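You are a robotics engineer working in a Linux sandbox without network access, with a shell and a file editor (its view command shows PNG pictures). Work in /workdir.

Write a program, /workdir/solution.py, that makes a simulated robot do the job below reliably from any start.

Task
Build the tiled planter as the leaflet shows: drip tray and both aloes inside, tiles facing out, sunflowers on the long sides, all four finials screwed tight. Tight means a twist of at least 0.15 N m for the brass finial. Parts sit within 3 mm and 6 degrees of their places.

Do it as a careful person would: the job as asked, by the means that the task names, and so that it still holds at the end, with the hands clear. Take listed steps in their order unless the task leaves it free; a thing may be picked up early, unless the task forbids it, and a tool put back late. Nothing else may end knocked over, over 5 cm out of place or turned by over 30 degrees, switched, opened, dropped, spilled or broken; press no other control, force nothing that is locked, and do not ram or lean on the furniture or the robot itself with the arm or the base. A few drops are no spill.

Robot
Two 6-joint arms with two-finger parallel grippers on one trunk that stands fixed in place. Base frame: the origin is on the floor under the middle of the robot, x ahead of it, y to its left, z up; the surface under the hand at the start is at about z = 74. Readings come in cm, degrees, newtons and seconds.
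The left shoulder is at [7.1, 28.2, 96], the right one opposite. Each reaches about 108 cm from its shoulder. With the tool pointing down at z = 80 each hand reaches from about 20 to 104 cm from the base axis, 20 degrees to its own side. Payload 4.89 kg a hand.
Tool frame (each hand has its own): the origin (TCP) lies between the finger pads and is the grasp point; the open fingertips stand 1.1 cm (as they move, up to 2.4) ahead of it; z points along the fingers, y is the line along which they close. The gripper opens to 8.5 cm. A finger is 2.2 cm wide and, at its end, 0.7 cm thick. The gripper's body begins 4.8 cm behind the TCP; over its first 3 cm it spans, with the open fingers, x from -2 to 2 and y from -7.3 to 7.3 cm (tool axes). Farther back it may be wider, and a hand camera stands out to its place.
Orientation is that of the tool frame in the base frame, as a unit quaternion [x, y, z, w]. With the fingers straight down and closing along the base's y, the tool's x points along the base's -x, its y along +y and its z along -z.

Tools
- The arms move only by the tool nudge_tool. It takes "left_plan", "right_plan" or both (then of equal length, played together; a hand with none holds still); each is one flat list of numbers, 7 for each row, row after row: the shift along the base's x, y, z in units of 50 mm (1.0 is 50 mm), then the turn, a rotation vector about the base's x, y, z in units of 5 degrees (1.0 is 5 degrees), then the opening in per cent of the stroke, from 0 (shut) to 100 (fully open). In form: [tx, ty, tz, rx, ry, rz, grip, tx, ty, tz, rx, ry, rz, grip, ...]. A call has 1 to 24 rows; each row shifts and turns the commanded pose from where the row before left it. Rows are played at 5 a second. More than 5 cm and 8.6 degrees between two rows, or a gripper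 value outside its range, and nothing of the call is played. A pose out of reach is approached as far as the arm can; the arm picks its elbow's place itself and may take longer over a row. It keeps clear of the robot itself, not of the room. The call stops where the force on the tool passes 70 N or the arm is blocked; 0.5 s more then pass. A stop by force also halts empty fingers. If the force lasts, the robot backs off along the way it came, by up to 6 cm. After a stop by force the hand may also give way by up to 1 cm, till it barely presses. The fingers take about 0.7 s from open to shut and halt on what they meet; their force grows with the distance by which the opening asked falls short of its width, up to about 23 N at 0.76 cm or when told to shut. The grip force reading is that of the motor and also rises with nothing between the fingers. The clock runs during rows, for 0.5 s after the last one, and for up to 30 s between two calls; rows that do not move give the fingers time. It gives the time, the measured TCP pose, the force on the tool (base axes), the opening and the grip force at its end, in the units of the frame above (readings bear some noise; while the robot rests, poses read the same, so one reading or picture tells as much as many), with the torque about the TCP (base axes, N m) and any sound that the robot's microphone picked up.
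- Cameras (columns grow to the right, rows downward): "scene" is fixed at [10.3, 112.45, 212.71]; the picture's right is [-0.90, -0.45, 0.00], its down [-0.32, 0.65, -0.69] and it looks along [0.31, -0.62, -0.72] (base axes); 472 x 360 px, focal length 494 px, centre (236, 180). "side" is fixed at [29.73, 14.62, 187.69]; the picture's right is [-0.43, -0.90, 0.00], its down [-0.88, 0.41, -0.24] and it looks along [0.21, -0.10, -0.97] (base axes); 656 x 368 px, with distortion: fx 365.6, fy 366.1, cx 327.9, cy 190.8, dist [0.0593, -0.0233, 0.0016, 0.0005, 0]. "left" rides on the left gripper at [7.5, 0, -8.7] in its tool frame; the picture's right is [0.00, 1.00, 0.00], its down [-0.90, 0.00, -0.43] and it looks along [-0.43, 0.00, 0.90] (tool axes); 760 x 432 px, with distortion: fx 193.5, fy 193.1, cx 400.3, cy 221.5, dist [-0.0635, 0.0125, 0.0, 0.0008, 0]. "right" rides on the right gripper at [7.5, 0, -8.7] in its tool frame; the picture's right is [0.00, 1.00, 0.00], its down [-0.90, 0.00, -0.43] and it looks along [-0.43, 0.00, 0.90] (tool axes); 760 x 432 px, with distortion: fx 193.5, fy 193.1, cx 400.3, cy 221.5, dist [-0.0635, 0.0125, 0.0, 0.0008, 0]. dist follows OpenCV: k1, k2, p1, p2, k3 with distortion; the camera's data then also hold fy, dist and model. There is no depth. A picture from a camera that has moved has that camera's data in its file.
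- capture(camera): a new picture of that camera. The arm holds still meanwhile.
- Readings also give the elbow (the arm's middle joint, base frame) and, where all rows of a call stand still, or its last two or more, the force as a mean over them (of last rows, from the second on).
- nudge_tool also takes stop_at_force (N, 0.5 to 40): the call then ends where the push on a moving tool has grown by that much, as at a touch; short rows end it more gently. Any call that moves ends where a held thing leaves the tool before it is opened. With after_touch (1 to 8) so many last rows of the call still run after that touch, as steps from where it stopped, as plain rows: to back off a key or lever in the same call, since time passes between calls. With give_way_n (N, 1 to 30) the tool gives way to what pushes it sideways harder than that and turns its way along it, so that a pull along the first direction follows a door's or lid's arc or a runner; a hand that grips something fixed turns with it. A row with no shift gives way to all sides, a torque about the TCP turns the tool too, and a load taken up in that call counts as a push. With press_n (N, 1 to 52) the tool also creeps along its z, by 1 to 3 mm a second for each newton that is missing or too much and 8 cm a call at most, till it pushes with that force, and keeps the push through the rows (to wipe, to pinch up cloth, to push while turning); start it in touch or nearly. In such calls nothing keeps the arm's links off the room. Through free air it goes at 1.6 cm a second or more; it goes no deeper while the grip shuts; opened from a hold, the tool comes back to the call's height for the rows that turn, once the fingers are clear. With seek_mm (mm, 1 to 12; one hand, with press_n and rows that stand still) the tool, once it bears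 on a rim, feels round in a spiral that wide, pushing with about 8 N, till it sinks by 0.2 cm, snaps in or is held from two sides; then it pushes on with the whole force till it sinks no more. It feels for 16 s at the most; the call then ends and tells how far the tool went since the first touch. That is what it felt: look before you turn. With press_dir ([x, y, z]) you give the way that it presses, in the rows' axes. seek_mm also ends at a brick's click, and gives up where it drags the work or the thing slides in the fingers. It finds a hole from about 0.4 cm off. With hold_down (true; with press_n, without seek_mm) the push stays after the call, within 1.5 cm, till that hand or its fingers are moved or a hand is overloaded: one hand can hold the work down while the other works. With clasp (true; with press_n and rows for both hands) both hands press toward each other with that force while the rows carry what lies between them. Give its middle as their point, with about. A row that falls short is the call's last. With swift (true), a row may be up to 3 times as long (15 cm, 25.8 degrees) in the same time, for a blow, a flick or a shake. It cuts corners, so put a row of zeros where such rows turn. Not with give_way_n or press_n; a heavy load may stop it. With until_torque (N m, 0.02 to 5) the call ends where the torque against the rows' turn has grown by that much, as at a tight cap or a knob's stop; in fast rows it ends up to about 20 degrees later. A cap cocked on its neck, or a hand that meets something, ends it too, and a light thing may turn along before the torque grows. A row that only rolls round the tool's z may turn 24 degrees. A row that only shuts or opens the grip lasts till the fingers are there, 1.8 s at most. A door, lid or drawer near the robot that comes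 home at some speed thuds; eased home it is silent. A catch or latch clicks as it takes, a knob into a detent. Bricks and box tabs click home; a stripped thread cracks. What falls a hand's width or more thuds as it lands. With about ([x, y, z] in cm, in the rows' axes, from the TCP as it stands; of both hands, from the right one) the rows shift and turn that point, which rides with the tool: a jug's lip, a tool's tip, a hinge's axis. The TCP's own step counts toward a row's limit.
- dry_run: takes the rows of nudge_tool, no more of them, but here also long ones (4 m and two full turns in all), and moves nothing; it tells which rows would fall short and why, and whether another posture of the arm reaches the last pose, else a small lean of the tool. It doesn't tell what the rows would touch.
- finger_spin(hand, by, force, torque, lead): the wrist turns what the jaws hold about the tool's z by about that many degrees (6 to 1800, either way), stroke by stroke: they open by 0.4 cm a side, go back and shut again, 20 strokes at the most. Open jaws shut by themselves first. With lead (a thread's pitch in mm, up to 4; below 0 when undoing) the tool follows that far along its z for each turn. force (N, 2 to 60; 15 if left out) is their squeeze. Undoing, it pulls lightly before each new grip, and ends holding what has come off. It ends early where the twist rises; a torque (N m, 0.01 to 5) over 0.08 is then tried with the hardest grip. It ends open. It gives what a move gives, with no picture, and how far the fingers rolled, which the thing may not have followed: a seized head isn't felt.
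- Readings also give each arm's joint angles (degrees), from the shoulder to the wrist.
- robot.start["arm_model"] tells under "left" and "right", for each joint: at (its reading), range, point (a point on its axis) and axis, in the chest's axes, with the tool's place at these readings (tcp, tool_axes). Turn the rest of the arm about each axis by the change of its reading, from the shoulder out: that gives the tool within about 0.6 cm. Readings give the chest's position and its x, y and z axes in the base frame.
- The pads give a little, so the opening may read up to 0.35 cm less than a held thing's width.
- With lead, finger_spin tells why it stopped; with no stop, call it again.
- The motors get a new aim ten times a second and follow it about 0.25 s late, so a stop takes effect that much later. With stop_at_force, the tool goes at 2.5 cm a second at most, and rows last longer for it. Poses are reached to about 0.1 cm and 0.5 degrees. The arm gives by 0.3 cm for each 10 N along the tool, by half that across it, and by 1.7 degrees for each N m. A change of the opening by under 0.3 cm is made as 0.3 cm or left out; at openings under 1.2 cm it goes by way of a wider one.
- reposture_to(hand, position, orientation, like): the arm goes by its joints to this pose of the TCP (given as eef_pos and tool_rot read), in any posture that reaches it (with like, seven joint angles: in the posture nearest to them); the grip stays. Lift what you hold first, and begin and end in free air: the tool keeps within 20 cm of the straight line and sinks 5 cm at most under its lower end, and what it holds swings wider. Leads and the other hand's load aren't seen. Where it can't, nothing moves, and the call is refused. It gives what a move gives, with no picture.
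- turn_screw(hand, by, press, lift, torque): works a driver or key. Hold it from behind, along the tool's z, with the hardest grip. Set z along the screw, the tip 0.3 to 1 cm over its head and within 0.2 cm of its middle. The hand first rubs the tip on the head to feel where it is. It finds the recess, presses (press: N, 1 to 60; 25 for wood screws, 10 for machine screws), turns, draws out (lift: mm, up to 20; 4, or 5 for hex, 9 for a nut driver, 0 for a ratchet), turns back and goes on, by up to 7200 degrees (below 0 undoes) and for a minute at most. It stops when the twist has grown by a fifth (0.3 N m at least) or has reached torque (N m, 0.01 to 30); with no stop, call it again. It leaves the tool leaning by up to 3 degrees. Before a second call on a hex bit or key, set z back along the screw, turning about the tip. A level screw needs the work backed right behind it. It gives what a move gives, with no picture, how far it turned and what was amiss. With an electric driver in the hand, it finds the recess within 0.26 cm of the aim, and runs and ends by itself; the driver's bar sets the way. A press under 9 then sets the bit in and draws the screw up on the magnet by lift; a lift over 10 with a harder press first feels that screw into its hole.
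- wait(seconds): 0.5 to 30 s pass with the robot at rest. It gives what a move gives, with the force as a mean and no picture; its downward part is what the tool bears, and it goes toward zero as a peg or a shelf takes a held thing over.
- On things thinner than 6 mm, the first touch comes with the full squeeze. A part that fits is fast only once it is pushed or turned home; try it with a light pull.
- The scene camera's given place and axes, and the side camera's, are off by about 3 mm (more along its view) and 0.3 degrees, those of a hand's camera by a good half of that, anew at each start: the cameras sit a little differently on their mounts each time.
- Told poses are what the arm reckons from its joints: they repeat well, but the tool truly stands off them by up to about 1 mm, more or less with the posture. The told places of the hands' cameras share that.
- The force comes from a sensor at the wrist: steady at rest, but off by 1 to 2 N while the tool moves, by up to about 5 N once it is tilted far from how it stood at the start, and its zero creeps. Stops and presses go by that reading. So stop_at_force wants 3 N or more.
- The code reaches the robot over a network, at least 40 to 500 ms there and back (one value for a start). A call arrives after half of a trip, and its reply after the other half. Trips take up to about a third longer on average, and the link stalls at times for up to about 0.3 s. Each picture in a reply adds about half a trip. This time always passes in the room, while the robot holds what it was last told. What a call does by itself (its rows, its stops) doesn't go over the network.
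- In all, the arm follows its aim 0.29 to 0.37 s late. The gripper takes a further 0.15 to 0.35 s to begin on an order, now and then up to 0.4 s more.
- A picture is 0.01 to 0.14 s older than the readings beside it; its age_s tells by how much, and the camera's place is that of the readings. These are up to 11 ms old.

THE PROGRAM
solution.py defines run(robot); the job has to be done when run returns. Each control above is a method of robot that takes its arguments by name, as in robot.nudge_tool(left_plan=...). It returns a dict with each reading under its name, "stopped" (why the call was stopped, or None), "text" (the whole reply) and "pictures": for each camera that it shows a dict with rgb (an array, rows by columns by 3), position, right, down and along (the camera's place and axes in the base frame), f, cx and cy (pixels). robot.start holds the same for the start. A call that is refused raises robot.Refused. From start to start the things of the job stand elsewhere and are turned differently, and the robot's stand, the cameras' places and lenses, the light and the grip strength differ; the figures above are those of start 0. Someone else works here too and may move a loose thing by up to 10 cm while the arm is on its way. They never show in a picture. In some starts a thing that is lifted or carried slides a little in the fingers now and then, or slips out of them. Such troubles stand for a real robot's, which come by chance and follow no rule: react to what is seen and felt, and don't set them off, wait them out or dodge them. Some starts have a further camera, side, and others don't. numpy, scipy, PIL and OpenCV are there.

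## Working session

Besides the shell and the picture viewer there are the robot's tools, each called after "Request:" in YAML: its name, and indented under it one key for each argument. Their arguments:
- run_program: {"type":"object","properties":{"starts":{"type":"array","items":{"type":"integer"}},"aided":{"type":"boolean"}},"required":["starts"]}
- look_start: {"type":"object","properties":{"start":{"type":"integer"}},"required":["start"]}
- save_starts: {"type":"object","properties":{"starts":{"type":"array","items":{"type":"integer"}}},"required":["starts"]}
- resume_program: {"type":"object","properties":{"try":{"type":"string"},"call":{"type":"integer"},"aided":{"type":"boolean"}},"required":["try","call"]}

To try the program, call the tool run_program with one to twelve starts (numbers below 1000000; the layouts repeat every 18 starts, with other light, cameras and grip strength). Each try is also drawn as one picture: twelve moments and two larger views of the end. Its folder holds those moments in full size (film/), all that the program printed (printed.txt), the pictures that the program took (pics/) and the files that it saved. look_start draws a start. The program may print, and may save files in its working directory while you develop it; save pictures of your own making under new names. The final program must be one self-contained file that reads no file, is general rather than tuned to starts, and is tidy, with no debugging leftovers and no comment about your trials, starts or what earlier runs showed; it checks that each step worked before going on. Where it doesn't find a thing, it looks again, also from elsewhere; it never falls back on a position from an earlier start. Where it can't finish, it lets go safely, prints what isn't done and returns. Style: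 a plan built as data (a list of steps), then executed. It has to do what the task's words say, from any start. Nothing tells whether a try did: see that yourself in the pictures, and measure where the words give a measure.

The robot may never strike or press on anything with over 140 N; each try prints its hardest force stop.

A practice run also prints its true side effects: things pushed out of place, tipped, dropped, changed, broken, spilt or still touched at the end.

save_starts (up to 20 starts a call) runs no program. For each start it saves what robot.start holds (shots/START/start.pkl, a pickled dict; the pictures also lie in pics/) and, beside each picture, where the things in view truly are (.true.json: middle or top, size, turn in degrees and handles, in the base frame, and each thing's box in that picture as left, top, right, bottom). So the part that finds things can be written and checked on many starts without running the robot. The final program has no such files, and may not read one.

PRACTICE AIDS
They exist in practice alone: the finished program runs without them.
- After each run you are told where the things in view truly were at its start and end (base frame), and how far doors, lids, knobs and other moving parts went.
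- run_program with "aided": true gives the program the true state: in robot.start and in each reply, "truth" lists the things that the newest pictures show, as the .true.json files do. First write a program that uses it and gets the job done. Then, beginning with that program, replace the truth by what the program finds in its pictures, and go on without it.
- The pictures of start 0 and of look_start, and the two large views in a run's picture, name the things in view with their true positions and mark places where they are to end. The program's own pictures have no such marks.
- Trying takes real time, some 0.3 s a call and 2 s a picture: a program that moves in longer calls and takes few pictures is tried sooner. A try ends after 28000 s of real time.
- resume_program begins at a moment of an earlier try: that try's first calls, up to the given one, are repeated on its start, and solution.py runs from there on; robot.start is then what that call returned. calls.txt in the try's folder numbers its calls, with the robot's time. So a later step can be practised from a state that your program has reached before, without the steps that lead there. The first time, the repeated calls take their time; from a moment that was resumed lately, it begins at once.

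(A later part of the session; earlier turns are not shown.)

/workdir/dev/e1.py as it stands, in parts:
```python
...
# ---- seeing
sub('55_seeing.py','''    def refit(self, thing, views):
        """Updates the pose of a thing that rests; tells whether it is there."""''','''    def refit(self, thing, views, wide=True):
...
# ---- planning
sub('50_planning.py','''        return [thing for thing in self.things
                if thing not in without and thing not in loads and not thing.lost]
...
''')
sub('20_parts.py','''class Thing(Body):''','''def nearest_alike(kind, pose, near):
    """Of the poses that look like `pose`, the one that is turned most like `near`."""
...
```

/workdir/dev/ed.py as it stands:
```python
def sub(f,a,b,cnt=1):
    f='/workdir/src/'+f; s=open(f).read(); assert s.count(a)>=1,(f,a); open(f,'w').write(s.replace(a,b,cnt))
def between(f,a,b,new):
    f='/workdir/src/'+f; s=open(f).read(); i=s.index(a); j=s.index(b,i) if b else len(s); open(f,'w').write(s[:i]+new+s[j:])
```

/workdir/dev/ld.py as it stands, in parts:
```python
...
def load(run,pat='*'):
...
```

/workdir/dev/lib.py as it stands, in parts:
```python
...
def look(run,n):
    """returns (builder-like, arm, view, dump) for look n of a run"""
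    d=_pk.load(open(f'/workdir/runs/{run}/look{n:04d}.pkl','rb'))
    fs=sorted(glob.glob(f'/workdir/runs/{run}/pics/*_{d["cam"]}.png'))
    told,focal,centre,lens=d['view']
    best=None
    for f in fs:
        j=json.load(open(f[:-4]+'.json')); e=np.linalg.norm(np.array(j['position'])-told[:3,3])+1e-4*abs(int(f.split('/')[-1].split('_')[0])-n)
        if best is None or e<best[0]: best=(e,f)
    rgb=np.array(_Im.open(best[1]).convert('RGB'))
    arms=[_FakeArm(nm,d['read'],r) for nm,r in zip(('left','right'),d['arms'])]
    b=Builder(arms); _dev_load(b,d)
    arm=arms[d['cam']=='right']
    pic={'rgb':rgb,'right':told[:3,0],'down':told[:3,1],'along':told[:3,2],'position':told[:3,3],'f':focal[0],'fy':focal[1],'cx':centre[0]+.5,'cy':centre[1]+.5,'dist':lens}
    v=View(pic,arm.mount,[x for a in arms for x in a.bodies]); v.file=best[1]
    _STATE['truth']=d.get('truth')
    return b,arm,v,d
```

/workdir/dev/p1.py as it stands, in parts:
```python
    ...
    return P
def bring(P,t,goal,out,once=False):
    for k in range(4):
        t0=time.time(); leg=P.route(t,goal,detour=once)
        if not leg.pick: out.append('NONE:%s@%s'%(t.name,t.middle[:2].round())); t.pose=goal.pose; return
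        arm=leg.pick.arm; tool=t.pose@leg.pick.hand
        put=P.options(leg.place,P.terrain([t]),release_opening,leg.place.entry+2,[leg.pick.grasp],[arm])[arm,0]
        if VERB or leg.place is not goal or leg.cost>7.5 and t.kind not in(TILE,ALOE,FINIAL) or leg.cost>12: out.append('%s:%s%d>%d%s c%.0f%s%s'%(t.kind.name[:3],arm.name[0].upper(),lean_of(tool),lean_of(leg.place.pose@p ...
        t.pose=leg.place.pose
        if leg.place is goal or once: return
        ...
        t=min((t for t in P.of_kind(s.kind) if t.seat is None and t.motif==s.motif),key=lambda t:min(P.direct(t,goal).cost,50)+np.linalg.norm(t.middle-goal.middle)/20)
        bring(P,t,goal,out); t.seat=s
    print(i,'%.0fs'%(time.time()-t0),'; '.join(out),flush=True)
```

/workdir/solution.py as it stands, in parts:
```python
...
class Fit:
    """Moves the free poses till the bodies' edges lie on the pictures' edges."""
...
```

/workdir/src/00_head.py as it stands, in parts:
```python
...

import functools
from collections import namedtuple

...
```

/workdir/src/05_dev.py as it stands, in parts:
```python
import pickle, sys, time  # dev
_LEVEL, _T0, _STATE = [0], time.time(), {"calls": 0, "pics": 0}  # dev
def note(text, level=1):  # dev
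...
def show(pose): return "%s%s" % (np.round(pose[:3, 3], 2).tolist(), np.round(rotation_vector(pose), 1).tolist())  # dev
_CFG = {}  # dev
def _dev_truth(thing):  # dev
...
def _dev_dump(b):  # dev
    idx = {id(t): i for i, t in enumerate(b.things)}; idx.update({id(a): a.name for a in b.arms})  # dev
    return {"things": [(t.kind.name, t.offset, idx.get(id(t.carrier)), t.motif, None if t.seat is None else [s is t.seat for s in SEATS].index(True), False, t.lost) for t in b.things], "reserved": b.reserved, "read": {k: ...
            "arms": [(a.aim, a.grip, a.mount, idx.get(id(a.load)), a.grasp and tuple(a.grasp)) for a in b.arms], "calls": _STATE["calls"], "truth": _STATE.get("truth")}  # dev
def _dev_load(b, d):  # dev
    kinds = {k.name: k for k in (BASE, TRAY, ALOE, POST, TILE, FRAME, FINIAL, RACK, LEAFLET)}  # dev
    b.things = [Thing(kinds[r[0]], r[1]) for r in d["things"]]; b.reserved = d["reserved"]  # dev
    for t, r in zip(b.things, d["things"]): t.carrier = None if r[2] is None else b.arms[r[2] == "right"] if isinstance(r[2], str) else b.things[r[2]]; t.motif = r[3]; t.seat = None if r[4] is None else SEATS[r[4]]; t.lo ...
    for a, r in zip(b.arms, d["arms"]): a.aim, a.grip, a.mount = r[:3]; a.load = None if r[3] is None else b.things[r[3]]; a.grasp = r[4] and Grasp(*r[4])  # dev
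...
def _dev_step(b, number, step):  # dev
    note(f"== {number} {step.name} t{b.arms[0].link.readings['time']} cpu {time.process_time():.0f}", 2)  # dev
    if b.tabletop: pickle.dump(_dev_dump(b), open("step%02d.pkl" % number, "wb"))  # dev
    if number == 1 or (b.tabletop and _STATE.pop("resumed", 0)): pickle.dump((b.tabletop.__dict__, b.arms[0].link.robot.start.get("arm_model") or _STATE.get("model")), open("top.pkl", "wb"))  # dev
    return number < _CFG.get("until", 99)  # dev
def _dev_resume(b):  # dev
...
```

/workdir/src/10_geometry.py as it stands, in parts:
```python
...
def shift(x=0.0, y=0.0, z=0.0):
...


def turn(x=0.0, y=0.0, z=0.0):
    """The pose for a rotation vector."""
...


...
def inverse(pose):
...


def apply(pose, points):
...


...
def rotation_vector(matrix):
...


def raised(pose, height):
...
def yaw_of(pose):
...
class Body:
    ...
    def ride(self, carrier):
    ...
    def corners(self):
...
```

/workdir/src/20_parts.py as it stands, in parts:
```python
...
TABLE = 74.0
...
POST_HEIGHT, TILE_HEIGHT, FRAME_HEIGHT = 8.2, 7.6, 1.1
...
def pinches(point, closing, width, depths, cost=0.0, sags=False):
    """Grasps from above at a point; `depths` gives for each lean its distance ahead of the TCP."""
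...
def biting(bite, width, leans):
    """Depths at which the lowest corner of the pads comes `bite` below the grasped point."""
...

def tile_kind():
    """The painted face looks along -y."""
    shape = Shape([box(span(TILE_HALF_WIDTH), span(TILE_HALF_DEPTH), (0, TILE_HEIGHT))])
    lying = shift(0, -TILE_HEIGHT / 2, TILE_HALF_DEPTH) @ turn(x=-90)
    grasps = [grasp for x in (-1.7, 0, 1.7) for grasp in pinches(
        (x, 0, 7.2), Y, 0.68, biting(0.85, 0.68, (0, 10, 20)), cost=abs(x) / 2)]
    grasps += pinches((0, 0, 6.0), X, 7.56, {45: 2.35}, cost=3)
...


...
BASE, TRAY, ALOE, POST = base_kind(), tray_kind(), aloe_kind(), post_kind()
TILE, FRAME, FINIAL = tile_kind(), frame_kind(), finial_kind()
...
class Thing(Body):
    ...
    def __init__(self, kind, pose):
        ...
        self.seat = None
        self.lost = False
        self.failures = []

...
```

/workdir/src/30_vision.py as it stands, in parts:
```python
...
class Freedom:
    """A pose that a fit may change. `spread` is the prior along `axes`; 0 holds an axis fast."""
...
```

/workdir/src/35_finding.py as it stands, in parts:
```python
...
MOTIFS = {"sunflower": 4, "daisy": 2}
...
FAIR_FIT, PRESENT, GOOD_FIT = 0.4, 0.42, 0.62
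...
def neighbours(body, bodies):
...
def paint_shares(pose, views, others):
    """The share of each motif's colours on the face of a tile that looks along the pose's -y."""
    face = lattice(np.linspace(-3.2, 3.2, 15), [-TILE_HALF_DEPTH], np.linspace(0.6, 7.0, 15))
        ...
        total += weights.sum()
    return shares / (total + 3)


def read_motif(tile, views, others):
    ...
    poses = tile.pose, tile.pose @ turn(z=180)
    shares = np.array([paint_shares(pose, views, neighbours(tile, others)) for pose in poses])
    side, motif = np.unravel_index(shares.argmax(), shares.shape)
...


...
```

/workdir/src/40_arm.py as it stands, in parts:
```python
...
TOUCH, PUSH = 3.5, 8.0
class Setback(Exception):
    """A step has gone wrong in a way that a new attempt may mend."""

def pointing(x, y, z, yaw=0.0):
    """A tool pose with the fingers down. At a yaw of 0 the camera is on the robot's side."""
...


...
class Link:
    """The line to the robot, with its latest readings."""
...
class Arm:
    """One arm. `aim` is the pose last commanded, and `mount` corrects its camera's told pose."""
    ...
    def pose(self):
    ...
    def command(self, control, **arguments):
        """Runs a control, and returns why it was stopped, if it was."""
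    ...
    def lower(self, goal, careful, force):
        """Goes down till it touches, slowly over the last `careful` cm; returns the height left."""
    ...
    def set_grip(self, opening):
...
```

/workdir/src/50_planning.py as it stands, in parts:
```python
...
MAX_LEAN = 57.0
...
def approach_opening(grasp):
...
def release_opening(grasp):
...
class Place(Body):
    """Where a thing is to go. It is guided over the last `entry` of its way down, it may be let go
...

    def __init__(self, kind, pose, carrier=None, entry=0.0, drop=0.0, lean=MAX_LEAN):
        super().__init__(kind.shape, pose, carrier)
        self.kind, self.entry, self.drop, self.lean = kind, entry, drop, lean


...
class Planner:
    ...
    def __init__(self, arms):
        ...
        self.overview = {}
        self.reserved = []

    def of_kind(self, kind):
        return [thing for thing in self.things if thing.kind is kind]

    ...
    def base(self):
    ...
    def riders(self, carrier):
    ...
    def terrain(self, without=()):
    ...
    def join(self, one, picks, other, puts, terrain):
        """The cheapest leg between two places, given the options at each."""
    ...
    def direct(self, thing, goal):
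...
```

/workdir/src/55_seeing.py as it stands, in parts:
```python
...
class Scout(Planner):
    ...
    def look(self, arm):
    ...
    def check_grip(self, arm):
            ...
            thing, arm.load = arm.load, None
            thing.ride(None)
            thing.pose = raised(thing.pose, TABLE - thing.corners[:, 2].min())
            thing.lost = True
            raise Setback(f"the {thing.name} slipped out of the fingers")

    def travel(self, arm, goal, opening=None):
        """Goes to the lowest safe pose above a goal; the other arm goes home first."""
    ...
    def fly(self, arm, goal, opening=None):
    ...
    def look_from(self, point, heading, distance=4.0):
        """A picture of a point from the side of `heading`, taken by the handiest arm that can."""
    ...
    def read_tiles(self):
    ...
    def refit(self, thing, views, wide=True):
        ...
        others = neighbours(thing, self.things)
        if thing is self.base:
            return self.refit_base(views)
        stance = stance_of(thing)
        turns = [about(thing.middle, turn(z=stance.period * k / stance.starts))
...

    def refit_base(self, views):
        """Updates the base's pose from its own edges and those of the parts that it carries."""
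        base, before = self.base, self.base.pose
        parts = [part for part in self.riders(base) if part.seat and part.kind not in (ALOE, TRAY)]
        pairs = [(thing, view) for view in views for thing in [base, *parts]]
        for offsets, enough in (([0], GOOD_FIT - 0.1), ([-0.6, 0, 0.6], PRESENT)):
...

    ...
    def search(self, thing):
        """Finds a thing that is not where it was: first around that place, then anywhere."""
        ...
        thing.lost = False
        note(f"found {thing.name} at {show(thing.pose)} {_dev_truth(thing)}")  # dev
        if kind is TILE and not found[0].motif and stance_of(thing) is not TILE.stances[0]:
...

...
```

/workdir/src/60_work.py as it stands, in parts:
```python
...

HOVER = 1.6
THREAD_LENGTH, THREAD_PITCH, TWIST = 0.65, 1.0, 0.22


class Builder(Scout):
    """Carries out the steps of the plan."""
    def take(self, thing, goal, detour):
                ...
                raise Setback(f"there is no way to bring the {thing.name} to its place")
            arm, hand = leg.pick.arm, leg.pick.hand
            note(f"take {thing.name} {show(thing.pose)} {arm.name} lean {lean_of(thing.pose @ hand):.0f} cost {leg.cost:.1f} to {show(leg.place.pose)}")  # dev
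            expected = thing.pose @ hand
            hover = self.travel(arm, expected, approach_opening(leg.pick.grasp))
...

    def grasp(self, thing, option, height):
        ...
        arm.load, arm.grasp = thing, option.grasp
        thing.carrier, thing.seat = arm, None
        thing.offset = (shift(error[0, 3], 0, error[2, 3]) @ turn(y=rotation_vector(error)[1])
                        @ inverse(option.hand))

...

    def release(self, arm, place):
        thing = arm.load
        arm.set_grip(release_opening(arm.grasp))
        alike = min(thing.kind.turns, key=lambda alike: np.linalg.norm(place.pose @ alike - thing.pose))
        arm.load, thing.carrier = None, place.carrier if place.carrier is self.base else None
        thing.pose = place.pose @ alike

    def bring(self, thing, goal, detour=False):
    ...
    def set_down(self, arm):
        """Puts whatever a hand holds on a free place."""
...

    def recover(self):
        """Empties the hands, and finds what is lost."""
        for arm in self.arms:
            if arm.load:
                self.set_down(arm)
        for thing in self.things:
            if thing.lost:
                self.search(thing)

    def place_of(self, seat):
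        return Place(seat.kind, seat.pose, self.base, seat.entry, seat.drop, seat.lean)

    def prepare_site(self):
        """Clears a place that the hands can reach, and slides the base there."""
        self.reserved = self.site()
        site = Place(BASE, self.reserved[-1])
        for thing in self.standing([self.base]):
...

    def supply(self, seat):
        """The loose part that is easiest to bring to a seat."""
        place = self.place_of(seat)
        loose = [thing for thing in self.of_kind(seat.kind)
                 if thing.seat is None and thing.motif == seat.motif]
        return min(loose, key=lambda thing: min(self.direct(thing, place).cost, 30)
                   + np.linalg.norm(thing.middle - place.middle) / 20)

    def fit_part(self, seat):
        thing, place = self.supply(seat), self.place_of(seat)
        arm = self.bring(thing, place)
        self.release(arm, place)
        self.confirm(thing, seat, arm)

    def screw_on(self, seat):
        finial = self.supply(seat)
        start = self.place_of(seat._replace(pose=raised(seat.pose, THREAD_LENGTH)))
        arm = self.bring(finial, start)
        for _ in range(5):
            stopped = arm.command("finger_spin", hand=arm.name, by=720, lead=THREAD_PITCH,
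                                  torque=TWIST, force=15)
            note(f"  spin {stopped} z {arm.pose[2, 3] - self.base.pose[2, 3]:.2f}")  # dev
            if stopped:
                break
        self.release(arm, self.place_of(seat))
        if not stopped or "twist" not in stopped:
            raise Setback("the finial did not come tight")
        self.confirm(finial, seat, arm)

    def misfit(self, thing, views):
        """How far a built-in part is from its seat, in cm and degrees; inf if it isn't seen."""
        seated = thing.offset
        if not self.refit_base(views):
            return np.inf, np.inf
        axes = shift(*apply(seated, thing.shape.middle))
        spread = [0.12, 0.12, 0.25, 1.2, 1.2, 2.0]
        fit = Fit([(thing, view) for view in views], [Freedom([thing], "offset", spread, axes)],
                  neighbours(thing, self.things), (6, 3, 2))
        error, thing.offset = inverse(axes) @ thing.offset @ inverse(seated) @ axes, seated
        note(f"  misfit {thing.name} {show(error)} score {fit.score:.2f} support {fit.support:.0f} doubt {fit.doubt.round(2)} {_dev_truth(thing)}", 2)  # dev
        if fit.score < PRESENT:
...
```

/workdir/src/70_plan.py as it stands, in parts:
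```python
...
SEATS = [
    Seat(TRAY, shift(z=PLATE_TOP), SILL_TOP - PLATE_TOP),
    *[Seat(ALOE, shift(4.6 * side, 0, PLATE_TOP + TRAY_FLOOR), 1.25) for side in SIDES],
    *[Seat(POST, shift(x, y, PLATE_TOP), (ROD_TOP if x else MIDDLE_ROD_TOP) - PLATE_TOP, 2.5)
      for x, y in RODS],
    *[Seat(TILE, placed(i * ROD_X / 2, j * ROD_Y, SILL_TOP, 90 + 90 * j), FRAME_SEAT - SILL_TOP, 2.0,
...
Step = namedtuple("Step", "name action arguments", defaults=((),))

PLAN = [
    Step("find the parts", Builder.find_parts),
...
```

```bash
cd /workdir/dev && cat > e2.py <<'EOF'
from ed import *
sub('00_head.py','import functools\n','import contextlib\nimport functools\n')
sub('55_seeing.py','''        note(f"found {thing.name}''','''        if thing is self.base:
            self.reserved = [thing.pose] if parts else []
        note(f"found {thing.name}''')
sub('55_seeing.py','''        parts = [part for part in self.riders(base) if part.seat and part.kind not in (ALOE, TRAY)]
        pairs = [(thing, view) for view in views for thing in [base, *parts]]''','''        pairs = [(thing, view) for view in views for thing in [base, *self.riders(base)]
                 if thing.kind not in (ALOE, TRAY) and not thing.misplaced]''')
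sub('20_parts.py','''        self.lost = False
''','''        self.lost, self.misplaced = False, False
''')
sub('20_parts.py','''def tile_kind():''','''# Pinches at a post's top that turn it square; those off its middle keep clear of the tiles.
SQUARING = [grasp for y in (-1.7, 0, 1.7) for grasp in pinches(
    (0, y, POST_HEIGHT), X, 2.4, biting(0.9, 2.4, (0, 12, 24)), cost=4 * abs(y))]


def tile_kind():''')
sub('50_planning.py','''    def __init__(self, kind, pose, carrier=None, entry=0.0, drop=0.0, lean=MAX_LEAN):
        super().__init__(kind.shape, pose, carrier)
        self.kind, self.entry, self.drop, self.lean = kind, entry, drop, lean
''','''    def __init__(self, kind, pose, carrier=None, entry=0.0, drop=0.0, lean=MAX_LEAN, seat=None):
        super().__init__(kind.shape, pose, carrier)
        self.kind, self.entry, self.drop, self.lean, self.seat = kind, entry, drop, lean, seat
''')
sub('50_planning.py','''        self.reserved = []

''','''        self.reserved = []
        self.pending = None

''')
sub('35_finding.py','''    """The share of each motif's colours on the face of a tile that looks along the pose's -y."""''','''    """For the face of a tile that looks along the pose's -y: the share of each motif's colours,
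    and how well the face is seen (0 to 1)."""''')
sub('35_finding.py','''    return shares / (total + 3)
''','''    return shares / (total + 3), total / (total + 3)
''')
sub('35_finding.py','''[paint_shares(pose, views, neighbours(tile, others)) for pose in poses]''','''[paint_shares(pose, views, neighbours(tile, others))[0] for pose in poses]''')
sub('60_work.py','''            arm, hand = leg.pick.arm, leg.pick.hand
''','''            arm, hand = leg.pick.arm, leg.pick.hand
            self.pending = thing, leg.pick
''')
sub('60_work.py','''        thing.carrier, thing.seat = arm, None
''','''        thing.carrier, thing.seat, thing.misplaced = arm, None, False
''')
between('60_work.py','    def release(self','    def bring(','''    def release(self, arm, place):
        arm.set_grip(release_opening(arm.grasp))
        thing, arm.load, self.pending = arm.load, None, None
        thing.carrier, thing.seat = place.seat and self.base, place.seat
        thing.pose = place.pose

''')
between('60_work.py','    def recover(self','    def prepare_site(','''    def recover(self):
        """Notes the grasp that has failed, empties the hands, and finds what is lost."""
        if self.pending:
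            (thing, option), self.pending = self.pending, None
            thing.failures.append(option)
        for arm in self.arms:
            if arm.load:
                self.set_down(arm)
        for thing in self.things:
            if thing.lost:
                self.search(thing)

    def place_of(self, seat):
        return Place(seat.kind, seat.pose, self.base, seat.entry, seat.drop, seat.lean, seat)

''')
between('60_work.py','    def supply(self',None,'''    def supply(self, seat):
        """The loose part that is easiest to bring to a seat."""
        if seat.motif:
            self.read_tiles()
        place = self.place_of(seat)
        loose = [thing for thing in self.of_kind(seat.kind)
                 if thing.seat is None and thing.motif == seat.motif]
        return min(loose, key=lambda thing: min(self.direct(thing, place).cost, 30)
                   + np.linalg.norm(thing.middle - place.middle) / 20)

    def occupant(self, seat):
        return next((thing for thing in self.things if thing.seat is seat), None)

    def fit_part(self, seat):
        if not self.reserved:
            self.prepare_site()
        thing, place, views = self.occupant(seat), self.place_of(seat), []
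        if thing and thing.misplaced:
            self.bring(thing, place, detour=True)
        if not self.occupant(seat):
            thing = self.supply(seat)
            views = self.leave(self.bring(thing, place), place)
        self.confirm(thing, views)

    def leave(self, arm, place):
        """Lets a part go in its place, and returns a view of it from just above."""
        self.release(arm, place)
        self.fly(arm, raised(arm.aim, 2), max(arm.grip, 5.0))
        return [self.look(arm)]

    def square_posts(self):
        """Pinches straight the posts that the tiles have turned on their rods."""
        for post in self.of_kind(POST):
            place = Place(POST, post.seat.pose, self.base, seat=post.seat)
            options = self.options(place, self.terrain([post]), approach_opening, 4, SQUARING)
            for option in sorted(options.values(), key=lambda option: option.cost)[:1] * 3:
                arm = option.arm
                hover = self.travel(arm, place.pose @ option.hand, approach_opening(option.grasp))
                error = self.misfit(post, [self.look(arm)])
                if error is None or abs(error[5]) < SQUARE:
                    break
                note(f"square post {show(post.offset)} by {error[5]:.1f} cost {option.cost:.1f}")  # dev
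                self.grasp(post, option, hover[2, 3])
                self.release(arm, place)
            else:
                self.confirm(post, [])

    def screw_on(self, seat):
        finial, views = self.occupant(seat), []
        if not finial:
            finial = self.supply(seat)
            arm = self.bring(finial, self.place_of(seat._replace(pose=raised(seat.pose, THREAD_LENGTH))))
            for _ in range(5):
                stopped = arm.command("finger_spin", hand=arm.name, by=720, lead=THREAD_PITCH,
                                      torque=TWIST, force=15)
                note(f"  spin {stopped} z {arm.pose[2, 3] - self.base.pose[2, 3]:.2f}")  # dev
                if stopped:
                    break
            finial.misplaced = "torque asked for" not in (stopped or "")
            views = self.leave(arm, self.place_of(seat))
        if finial.misplaced:
            raise Setback("the finial did not come tight")
        self.confirm(finial, views)

    def misfit(self, thing, views):
        """How a built-in part stands off its seat, as a shift and a turn; None if it isn't seen."""
        if not self.refit_base(views):
            return None
        seated, results = thing.offset, []
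        axes = shift(*apply(seated, thing.shape.middle))
        for height in (0.0, 0.6, 1.2, 2.0):
            thing.offset = raised(seated, height)
            freedom = Freedom([thing], "offset", [0.12, 0.12, 0.2, 1.2, 1.2, 3.0], raised(axes, height))
            fit = Fit([(thing, view) for view in views], [freedom], neighbours(thing, self.things),
                      (6, 3, 2))
            results.append((fit.score - 0.04 * bool(height), thing.offset))
        score, offset = max(results, key=lambda result: result[0])
        error, thing.offset = inverse(axes) @ offset @ inverse(seated) @ axes, seated
        note(f"  misfit {thing.name} {show(error)} score {[round(float(r[0]), 2) for r in results]} support {fit.support:.0f} {_dev_truth(thing)}", 2)  # dev
        return np.r_[error[:3, 3], rotation_vector(error)] if score > FAIR_FIT else None

    def confirm(self, thing, views):
        """Checks in new pictures, from more sides if need be, that a part sits in its seat."""
        seat = thing.seat
        outward = apply(turn(z=yaw_of(self.base.pose)), seat.pose[:3, 3] * (1, 4, 0) - 0.1 * X)
        heading = yaw_of(thing.pose) - 90 if seat.motif else np.degrees(np.arctan2(*outward[1::-1]))
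        for aside in (0, 50, -50, 180):
            if aside or seat.motif or not views:
                views += self.look_from(thing.middle, heading + aside)
            error = self.misfit(thing, views)
            if error is not None and seat.motif:
                shares, seen = paint_shares(thing.pose, views, neighbours(thing, self.things))
                note(f"  paint {shares.round(2)} seen {seen:.2f}", 2)  # dev
                if seen > 0.7 and dict(zip(MOTIFS, shares))[seat.motif] < 0.12:
                    thing.motif, thing.misplaced = None, True
                    raise Setback(f"the tile does not show a {seat.motif}")
            if error is not None and (abs(error) < TOLERANCE).all():
                return
        if error is None:
            thing.lost = self.refit_base(views)
            self.base.lost = not thing.lost
            raise Setback(f"the {thing.name} is not to be seen in its place")
        thing.offset, thing.misplaced = shift(*error[:3]) @ thing.offset, True
        raise Setback(f"the {thing.name} does not sit right")

    def stand_clear(self):
        for arm in self.arms:
            self.fly(arm, arm.home)

    def give_up(self):
        """Sets down what the hands hold, if need be right where they are, and stands clear."""
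        for arm in self.arms:
            with contextlib.suppress(*TROUBLES):
                if arm.load:
                    self.set_down(arm)
            with contextlib.suppress(*TROUBLES):
                if arm.load:
                    arm.lower(raised(arm.aim, TABLE - arm.load.corners[:, 2].min()), 2.0, TOUCH)
                    self.release(arm, Place(arm.load.kind, arm.load.pose))
        with contextlib.suppress(*TROUBLES):
            if self.tabletop:
                self.stand_clear()
''')
sub('60_work.py','''HOVER = 1.6
''','''HOVER = 1.6
TOLERANCE = 0.3, 0.3, 0.35, 6.0, 6.0, 6.0
SQUARE = 2.2
''')
sub('40_arm.py','''def pointing(''','''TROUBLES = Setback, ArithmeticError, LookupError, ValueError


def pointing(''')
sub('55_seeing.py','''        thing.ride(None)
        thing.pose = (nearest''','''        thing.carrier, thing.seat, thing.misplaced = None, None, False
        thing.pose = (nearest''')
sub('55_seeing.py','''        thing.carrier, thing.seat, thing.misplaced = None, None, False
''','''        thing.ride(None)
        thing.seat, thing.misplaced = None, False
''')
between('70_plan.py','PLAN = [',None,'''
def part_steps(kind, motif=None):
    name = f"{motif} {kind.name}" if motif else kind.name
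    verb, action = ("screw on", Builder.screw_on) if kind is FINIAL else ("fit", Builder.fit_part)
    seats = [seat for seat in SEATS if seat.kind is kind and seat.motif == motif]
    return [Step(f"{verb} {name} {number} of {len(seats)}", action, (seat,))
            for number, seat in enumerate(seats, 1)]


PLAN = [
    Step("find the parts", Builder.find_parts),
    Step("calibrate the cameras", Builder.calibrate),
    Step("tell the tiles apart", Builder.read_tiles),
    Step("stand the base within reach", Builder.prepare_site),
    *part_steps(TRAY),
    *part_steps(ALOE),
    *part_steps(POST),
    *part_steps(TILE, "sunflower"),
    Step("square the posts for the end tiles", Builder.square_posts),
    *part_steps(TILE, "daisy"),
    Step("square the posts for the frame", Builder.square_posts),
    *part_steps(FRAME),
    *part_steps(FINIAL),
    Step("stand clear", Builder.stand_clear),
]
ATTEMPTS = 5


def carry_out(builder, step):
    for _ in range(ATTEMPTS):
        try:
            builder.recover()
            step.action(builder, *step.arguments)
            return True
        except TROUBLES as trouble:
            print(f"{step.name}: {trouble}"[:140])
            note(f"SETBACK {step.name}: {trouble} {'' if isinstance(trouble, Setback) else traceback.format_exc()}", 9)  # dev
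    return False


def run(robot):
    link = Link(robot)
    if "resume" in _CFG: link.readings = pickle.load(open("/workdir/runs/%s/step%02d.pkl" % _CFG["resume"], "rb"))["read"]  # dev
    builder = Builder([Arm(link, name) for name in ("left", "right")])
    first = _dev_resume(builder)  # dev
    for number, step in enumerate(PLAN):
        if number < first: continue  # dev
        if not _dev_step(builder, number, step): return  # dev
        if not carry_out(builder, step):
            builder.give_up()
            print(f"Not done: '{step.name}' and the {len(PLAN) - number - 1} steps after it.")
            return
    print("The planter is built.")
''')
sub('05_dev.py','import pickle, sys, time  # dev','import pickle, resource, sys, time, traceback  # dev')
sub('05_dev.py','''cpu {time.process_time():.0f}"''','''cpu {time.process_time():.0f} mem {resource.getrusage(0).ru_maxrss // 1024}"''')
sub('05_dev.py','''.index(True), False, t.lost)''','''.index(True), t.misplaced, t.lost)''')
sub('05_dev.py','''t.lost = r[6]  # dev''','''t.misplaced, t.lost = r[5:7]  # dev''')
EOF
python3 e2.py && sed -i 's/    def bodies(s): return .*/    def fingers(s): return Body(gripper(round(s.opening, 1)), s.pose)/; s/v=View(pic,arm.mount,\[x for a in arms for x in a.bodies\]); v.file=best\[1\]/o=arms[d["cam"]!="right"]; v=View(pic,arm.mount,[arm.fingers,o.fingers,Body(HOUSING,o.pose)]); v.file=best[1]; v.rgb=rgb/; s/v.cam=r\[.cam.\]; vs.append(v)/v.cam=r["cam"]; v.rgb=r["pic"]["rgb"]; vs.append(v)/' lib.py && cd .. && export OMP_NUM_THREADS=1 OPENBLAS_NUM_THREADS=1 && cd dev && (python3 f1.py 0 3 7 > /tmp/f1.txt 2>&1 &) ; cd /workdir/dev; timeout 500 python3 p1.py 9 10 11 12 13 14 15 16 17; cat /tmp/f1.txt
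```

```text
9 43s site [0. 0.]/0 (2s); |clear; fin:R0>0@53,-19 c10 7s; fra:R0>0 c12 d1.3; fin:R44>45@60,-26 c9; fin:R0>0@49,-13 c11 8s; fin:R54>34@50,-14 c9; fin:L0>0@47,28 c11 8s; fin:L54>34@50,28 c9; fin:R45>45@48,-24 c9
10 40s site [-1.5  3. ]/0 (2s); |; fra:R0>0 c12 d1.3; fin:R0>0@62,-11 c11 8s; fin:R44>45@62,-12 c9; fin:R45>45@78,-12 c11; fin:R45>45@72,-12 c12; fin:R0>0@87,-16 c12 8s; fin:R45>45@72,-12 c11 5s
11 20s site [-6.  3.]/-30 (2s); |clear; fin:R45>45@54,-14 c9; |; fra:R0>0 c9 d0.3; fin:R54>34@54,-12 c9; fin:L44>45@56,2 c9; fin:R54>34@60,-26 c9
12 28s site [1.5 3. ]/-10 (2s); |; fra:R0>0 c8 d0.2; fin:R0>0@58,0 c11 8s; fin:L54>34@58,0 c9; fin:L44>45@58,2 c12; fin:L44>45@60,12 c9; fin:L54>34@62,38 c9
13 43s site [-4.5  1.5]/-50 (2s); |clear; alo:R30>31@64,-24 c8; |clear; fin:R0>0@50,-7 c11 7s; |clear; fin:R0>0@54,0 c10 7s; |; fra:R0>0 c9 d0.2; fin:R44>45@50,-14 c9; fin:R0>0@50,-1 c11 8s; fin:R44>45@50,-2 c9; fin:L44>45@54,0 c15; fin:R44>45@54,-32 c9
14 27s site [-10.5   0. ]/-30 (2s); |clear; alo:R30>31@76,-32 c8; |clear; fin:L0>0@76,20 c10 7s; |; fra:R0>0 c9 d0.3; fin:R54>34@54,-38 c9; fin:R44>45@54,-2 c9; fin:L44>45@76,20 c10; fin:L45>45@58,22 c9
15 33s site [0. 0.]/0 (2s); |clear; fin:R0>0@49,-25 c11 7s; fra:R21>22 c11 d1.0; fin:L44>45@68,8 c9; fin:R44>45@52,-24 c9; fin:R0>0@45,3 c11 8s; fin:R54>34@46,4 c9; fin:L54>34@68,34 c10
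16 35s site [0. 0.]/0 (2s); fra:R0>0 c8 d0.3; fin:L0>0@46,-6 c11 8s; fin:R54>34@46,-6 c9; fin:R0>0@46,8 c11 7s; fin:L54>34@46,8 c9; fin:L45>45@50,12 c9; fin:R54>34@48,-18 c9
17 27s site [-7.5 -1.5]/10 (2s); |clear; fin:L44>44@56,10 c8; |; fra:R0>0 c9 d0.2; fin:L44>44@58,10 c9; fin:L0>0@60,10 c11 7s; fin:L54>34@60,10 c9; fin:L44>44@58,10 c15
0 13s end -63.9 tile 6/6 BAD0.2/-180/None; frame 1/1 78,-43,107; finial 4/4 52,9,-119 80,9,41 52,2,152 49,-3,83
3 12s end -59.1 post 6/6 BAD0.4/-21/None; frame 1/1 98,-30,79; finial 4/4 64,34,2 74,31,-44 66,-9,121 60,20,-131
7 14s end -63.9 frame 1/1 83,-38,75; finial 4/4 52,-32,141 68,1,-70 64,11,174 86,-8,-117
```

```bash
cd /workdir/dev && python3 - <<'EOF'
s=open('p1.py').read()
s=s.replace("bring(P,t,goal,out); t.seat=s\n","""bring(P,t,goal,out); t.seat=s
        if s is SEATS[12] or s is SEATS[14]:
            cs=[]
            for p in P.of_kind(POST):
                o=P.options(Place(POST,p.pose),P.terrain([p]),approach_opening,4,SQUARING); cs.append('%.0f'%min([x.cost for x in o.values()],default=99))
            out.append('SQ '+','.join(cs))
""")
open('p1.py','w').write(s)
EOF
export OMP_NUM_THREADS=1 OPENBLAS_NUM_THREADS=1; (python3 p1.py 0 1 2 3 > /tmp/p1a.txt 2>&1 &) ; timeout 500 python3 p1.py 4 5 6 7 8 | sed 's/fin:[^;]*;\? \?//g'; sed 's/fin:[^;]*;\? \?//g' /tmp/p1a.txt; grep -c NONE /tmp/p1a.txt
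```

```text
4 37s site [-3.   4.5]/-60 (2s); |; SQ 1,1,1,2,1,1; SQ 10,10,1,2,10,10; fra:R0>0 c9 d0.3; 
5 19s site [-9.  6.]/-10 (1s); |clear; |clear; |; SQ 1,1,1,1,1,1; SQ 10,1,10,10,10,1; fra:R21>21 c10; 
6 39s site [0. 0.]/0 (1s); |clear; |clear; SQ 1,1,1,1,1,1; SQ 1,10,10,1,10,10; fra:R0>0 c11 d1.4; 
7 26s site [-1.5  1.5]/0 (1s); |clear; |; SQ 1,1,1,1,1,1; SQ 10,1,10,10,1,10; fra:R0>0 c12 d1.3; 
8 34s site [1.5 1.5]/20 (1s); |; tra:R23>23 c10; SQ 1,1,1,1,1,1; SQ 10,10,1,1,10,10; fra:R0>0 c10 d0.9; 
0 27s site [0. 0.]/0 (2s); |clear; SQ 1,1,1,1,1,1; SQ 10,10,10,1,10,1; 
1 38s site [-4.5  1.5]/60 (1s); |clear; |; SQ 1,1,1,1,1,2; SQ 1,10,10,1,10,11; fra:R0>0 c9 d0.3; 
2 26s site [-10.5   6. ]/70 (1s); |clear; pos:L0>0@62,-8 c2; |clear; |; SQ 2,2,1,1,1,1; SQ 11,10,10,10,1,1; fra:R12>12 c13 d1.3; 
3 27s site [-12.   3.]/-90 (2s); |clear; alo:R31>31@74,-14 c9; |clear; pos:R0>0@84,-16 c0; |; pos:L12>12 c10 d1.0; SQ 1,2,1,1,1,1; SQ 1,11,10,1,10,10; fra:R12>12 c10; 
0
```

```bash
cd /workdir/dev && cat > m1.py <<'EOF'
from lib import *
from lib import _LEVEL
import re
run=sys.argv[1]
L=open(f'/workdir/runs/{run}/log.txt').read().split('\n')
for l in L:
    m=re.match(r'\[\d+ c(\d+) p\d+\]   misfit (.*?) \[',l)
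    if not m: continue
    n=int(m.group(1)); b,arm,v,d=look(run,n)
    t=[t for t in b.things if t.carrier is b.base and t.seat is None]
    if not t: continue
    _LEVEL[0]=0; t0=time.time(); e=b.misfit(t[0],[v])
    print(n,t[0].name,None if e is None else e.round(2),'%.1fs'%(time.time()-t0), re.search(r'score \[.*?\]',open('log.txt').read().strip().split('\n')[-1]).group(0))
EOF
export OMP_NUM_THREADS=1 OPENBLAS_NUM_THREADS=1; python3 m1.py 015_start27
```

```text
84 tray [-0.03  0.13 -0.01 -0.63  0.06  0.35] 0.2s score [0.79, 0.75, 0.38, 0.33]
103 aloe [-0.02  0.04  0.08  0.03 -0.01  0.56] 0.1s score [0.83, 0.75, 0.66, 0.48]
125 aloe [ 0.03  0.09  0.1  -0.01  0.01 -0.24] 0.1s score [0.82, 0.73, 0.63, 0.52]
145 post [-0.01 -0.03 -0.17  0.18 -0.23 -0.01] 0.1s score [0.77, 0.69, 0.42, 0.31]
163 post [-0.04 -0.02 -0.08 -0.52 -0.48  0.25] 0.1s score [0.84, 0.76, 0.48, 0.41]
182 post [-0.01 -0.05 -0.11  0.28 -0.26  0.27] 0.2s score [0.87, 0.79, 0.42, 0.37]
202 post [ 0.03 -0.02 -0.12  0.37  0.05  0.23] 0.2s score [0.75, 0.68, 0.51, 0.45]
224 post [-0.03 -0.03 -0.12  0.33 -0.02 -0.24] 0.2s score [0.85, 0.77, 0.47, 0.35]
242 post [ 0.04  0.   -0.13  0.09  0.14 -0.26] 0.2s score [0.72, 0.67, 0.53, 0.45]
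265 sunflower tile [ 0.    0.03  0.08 -0.03  0.1   0.36] 0.2s score [0.82, 0.4, 0.49, 0.33]
290 sunflower tile [0.06 0.06 0.09 0.59 0.2  0.33] 0.3s score [0.91, 0.87, 0.45, 0.42]
310 sunflower tile [-0.   -0.01  0.07 -0.77  0.23 -0.4 ] 0.3s score [0.9, 0.55, 0.41, 0.36]
329 sunflower tile [-0.04 -0.05  0.1  -0.91 -0.11 -0.06] 0.3s score [0.9, 0.59, 0.47, 0.4]
352 daisy tile [-0.07  0.01  0.12  0.26 -0.36  0.22] 0.3s score [0.83, 0.55, 0.45, 0.29]
376 daisy tile [ 0.07 -0.06  0.08  0.5   0.24  0.96] 0.3s score [0.91, 0.53, 0.45, 0.37]
396 frame [-0.   -0.01  0.11  0.34 -0.01  0.02] 0.4s score [0.68, 0.64, 0.47, 0.28]
434 finial [-0.03 -0.09 -0.14 -0.75 -0.28  0.03] 0.4s score [0.62, 0.53, 0.34, 0.31]
481 finial [-0.01 -0.08  0.02 -0.33 -0.21  0.41] 0.4s score [0.62, 0.58, 0.41, 0.35]
```

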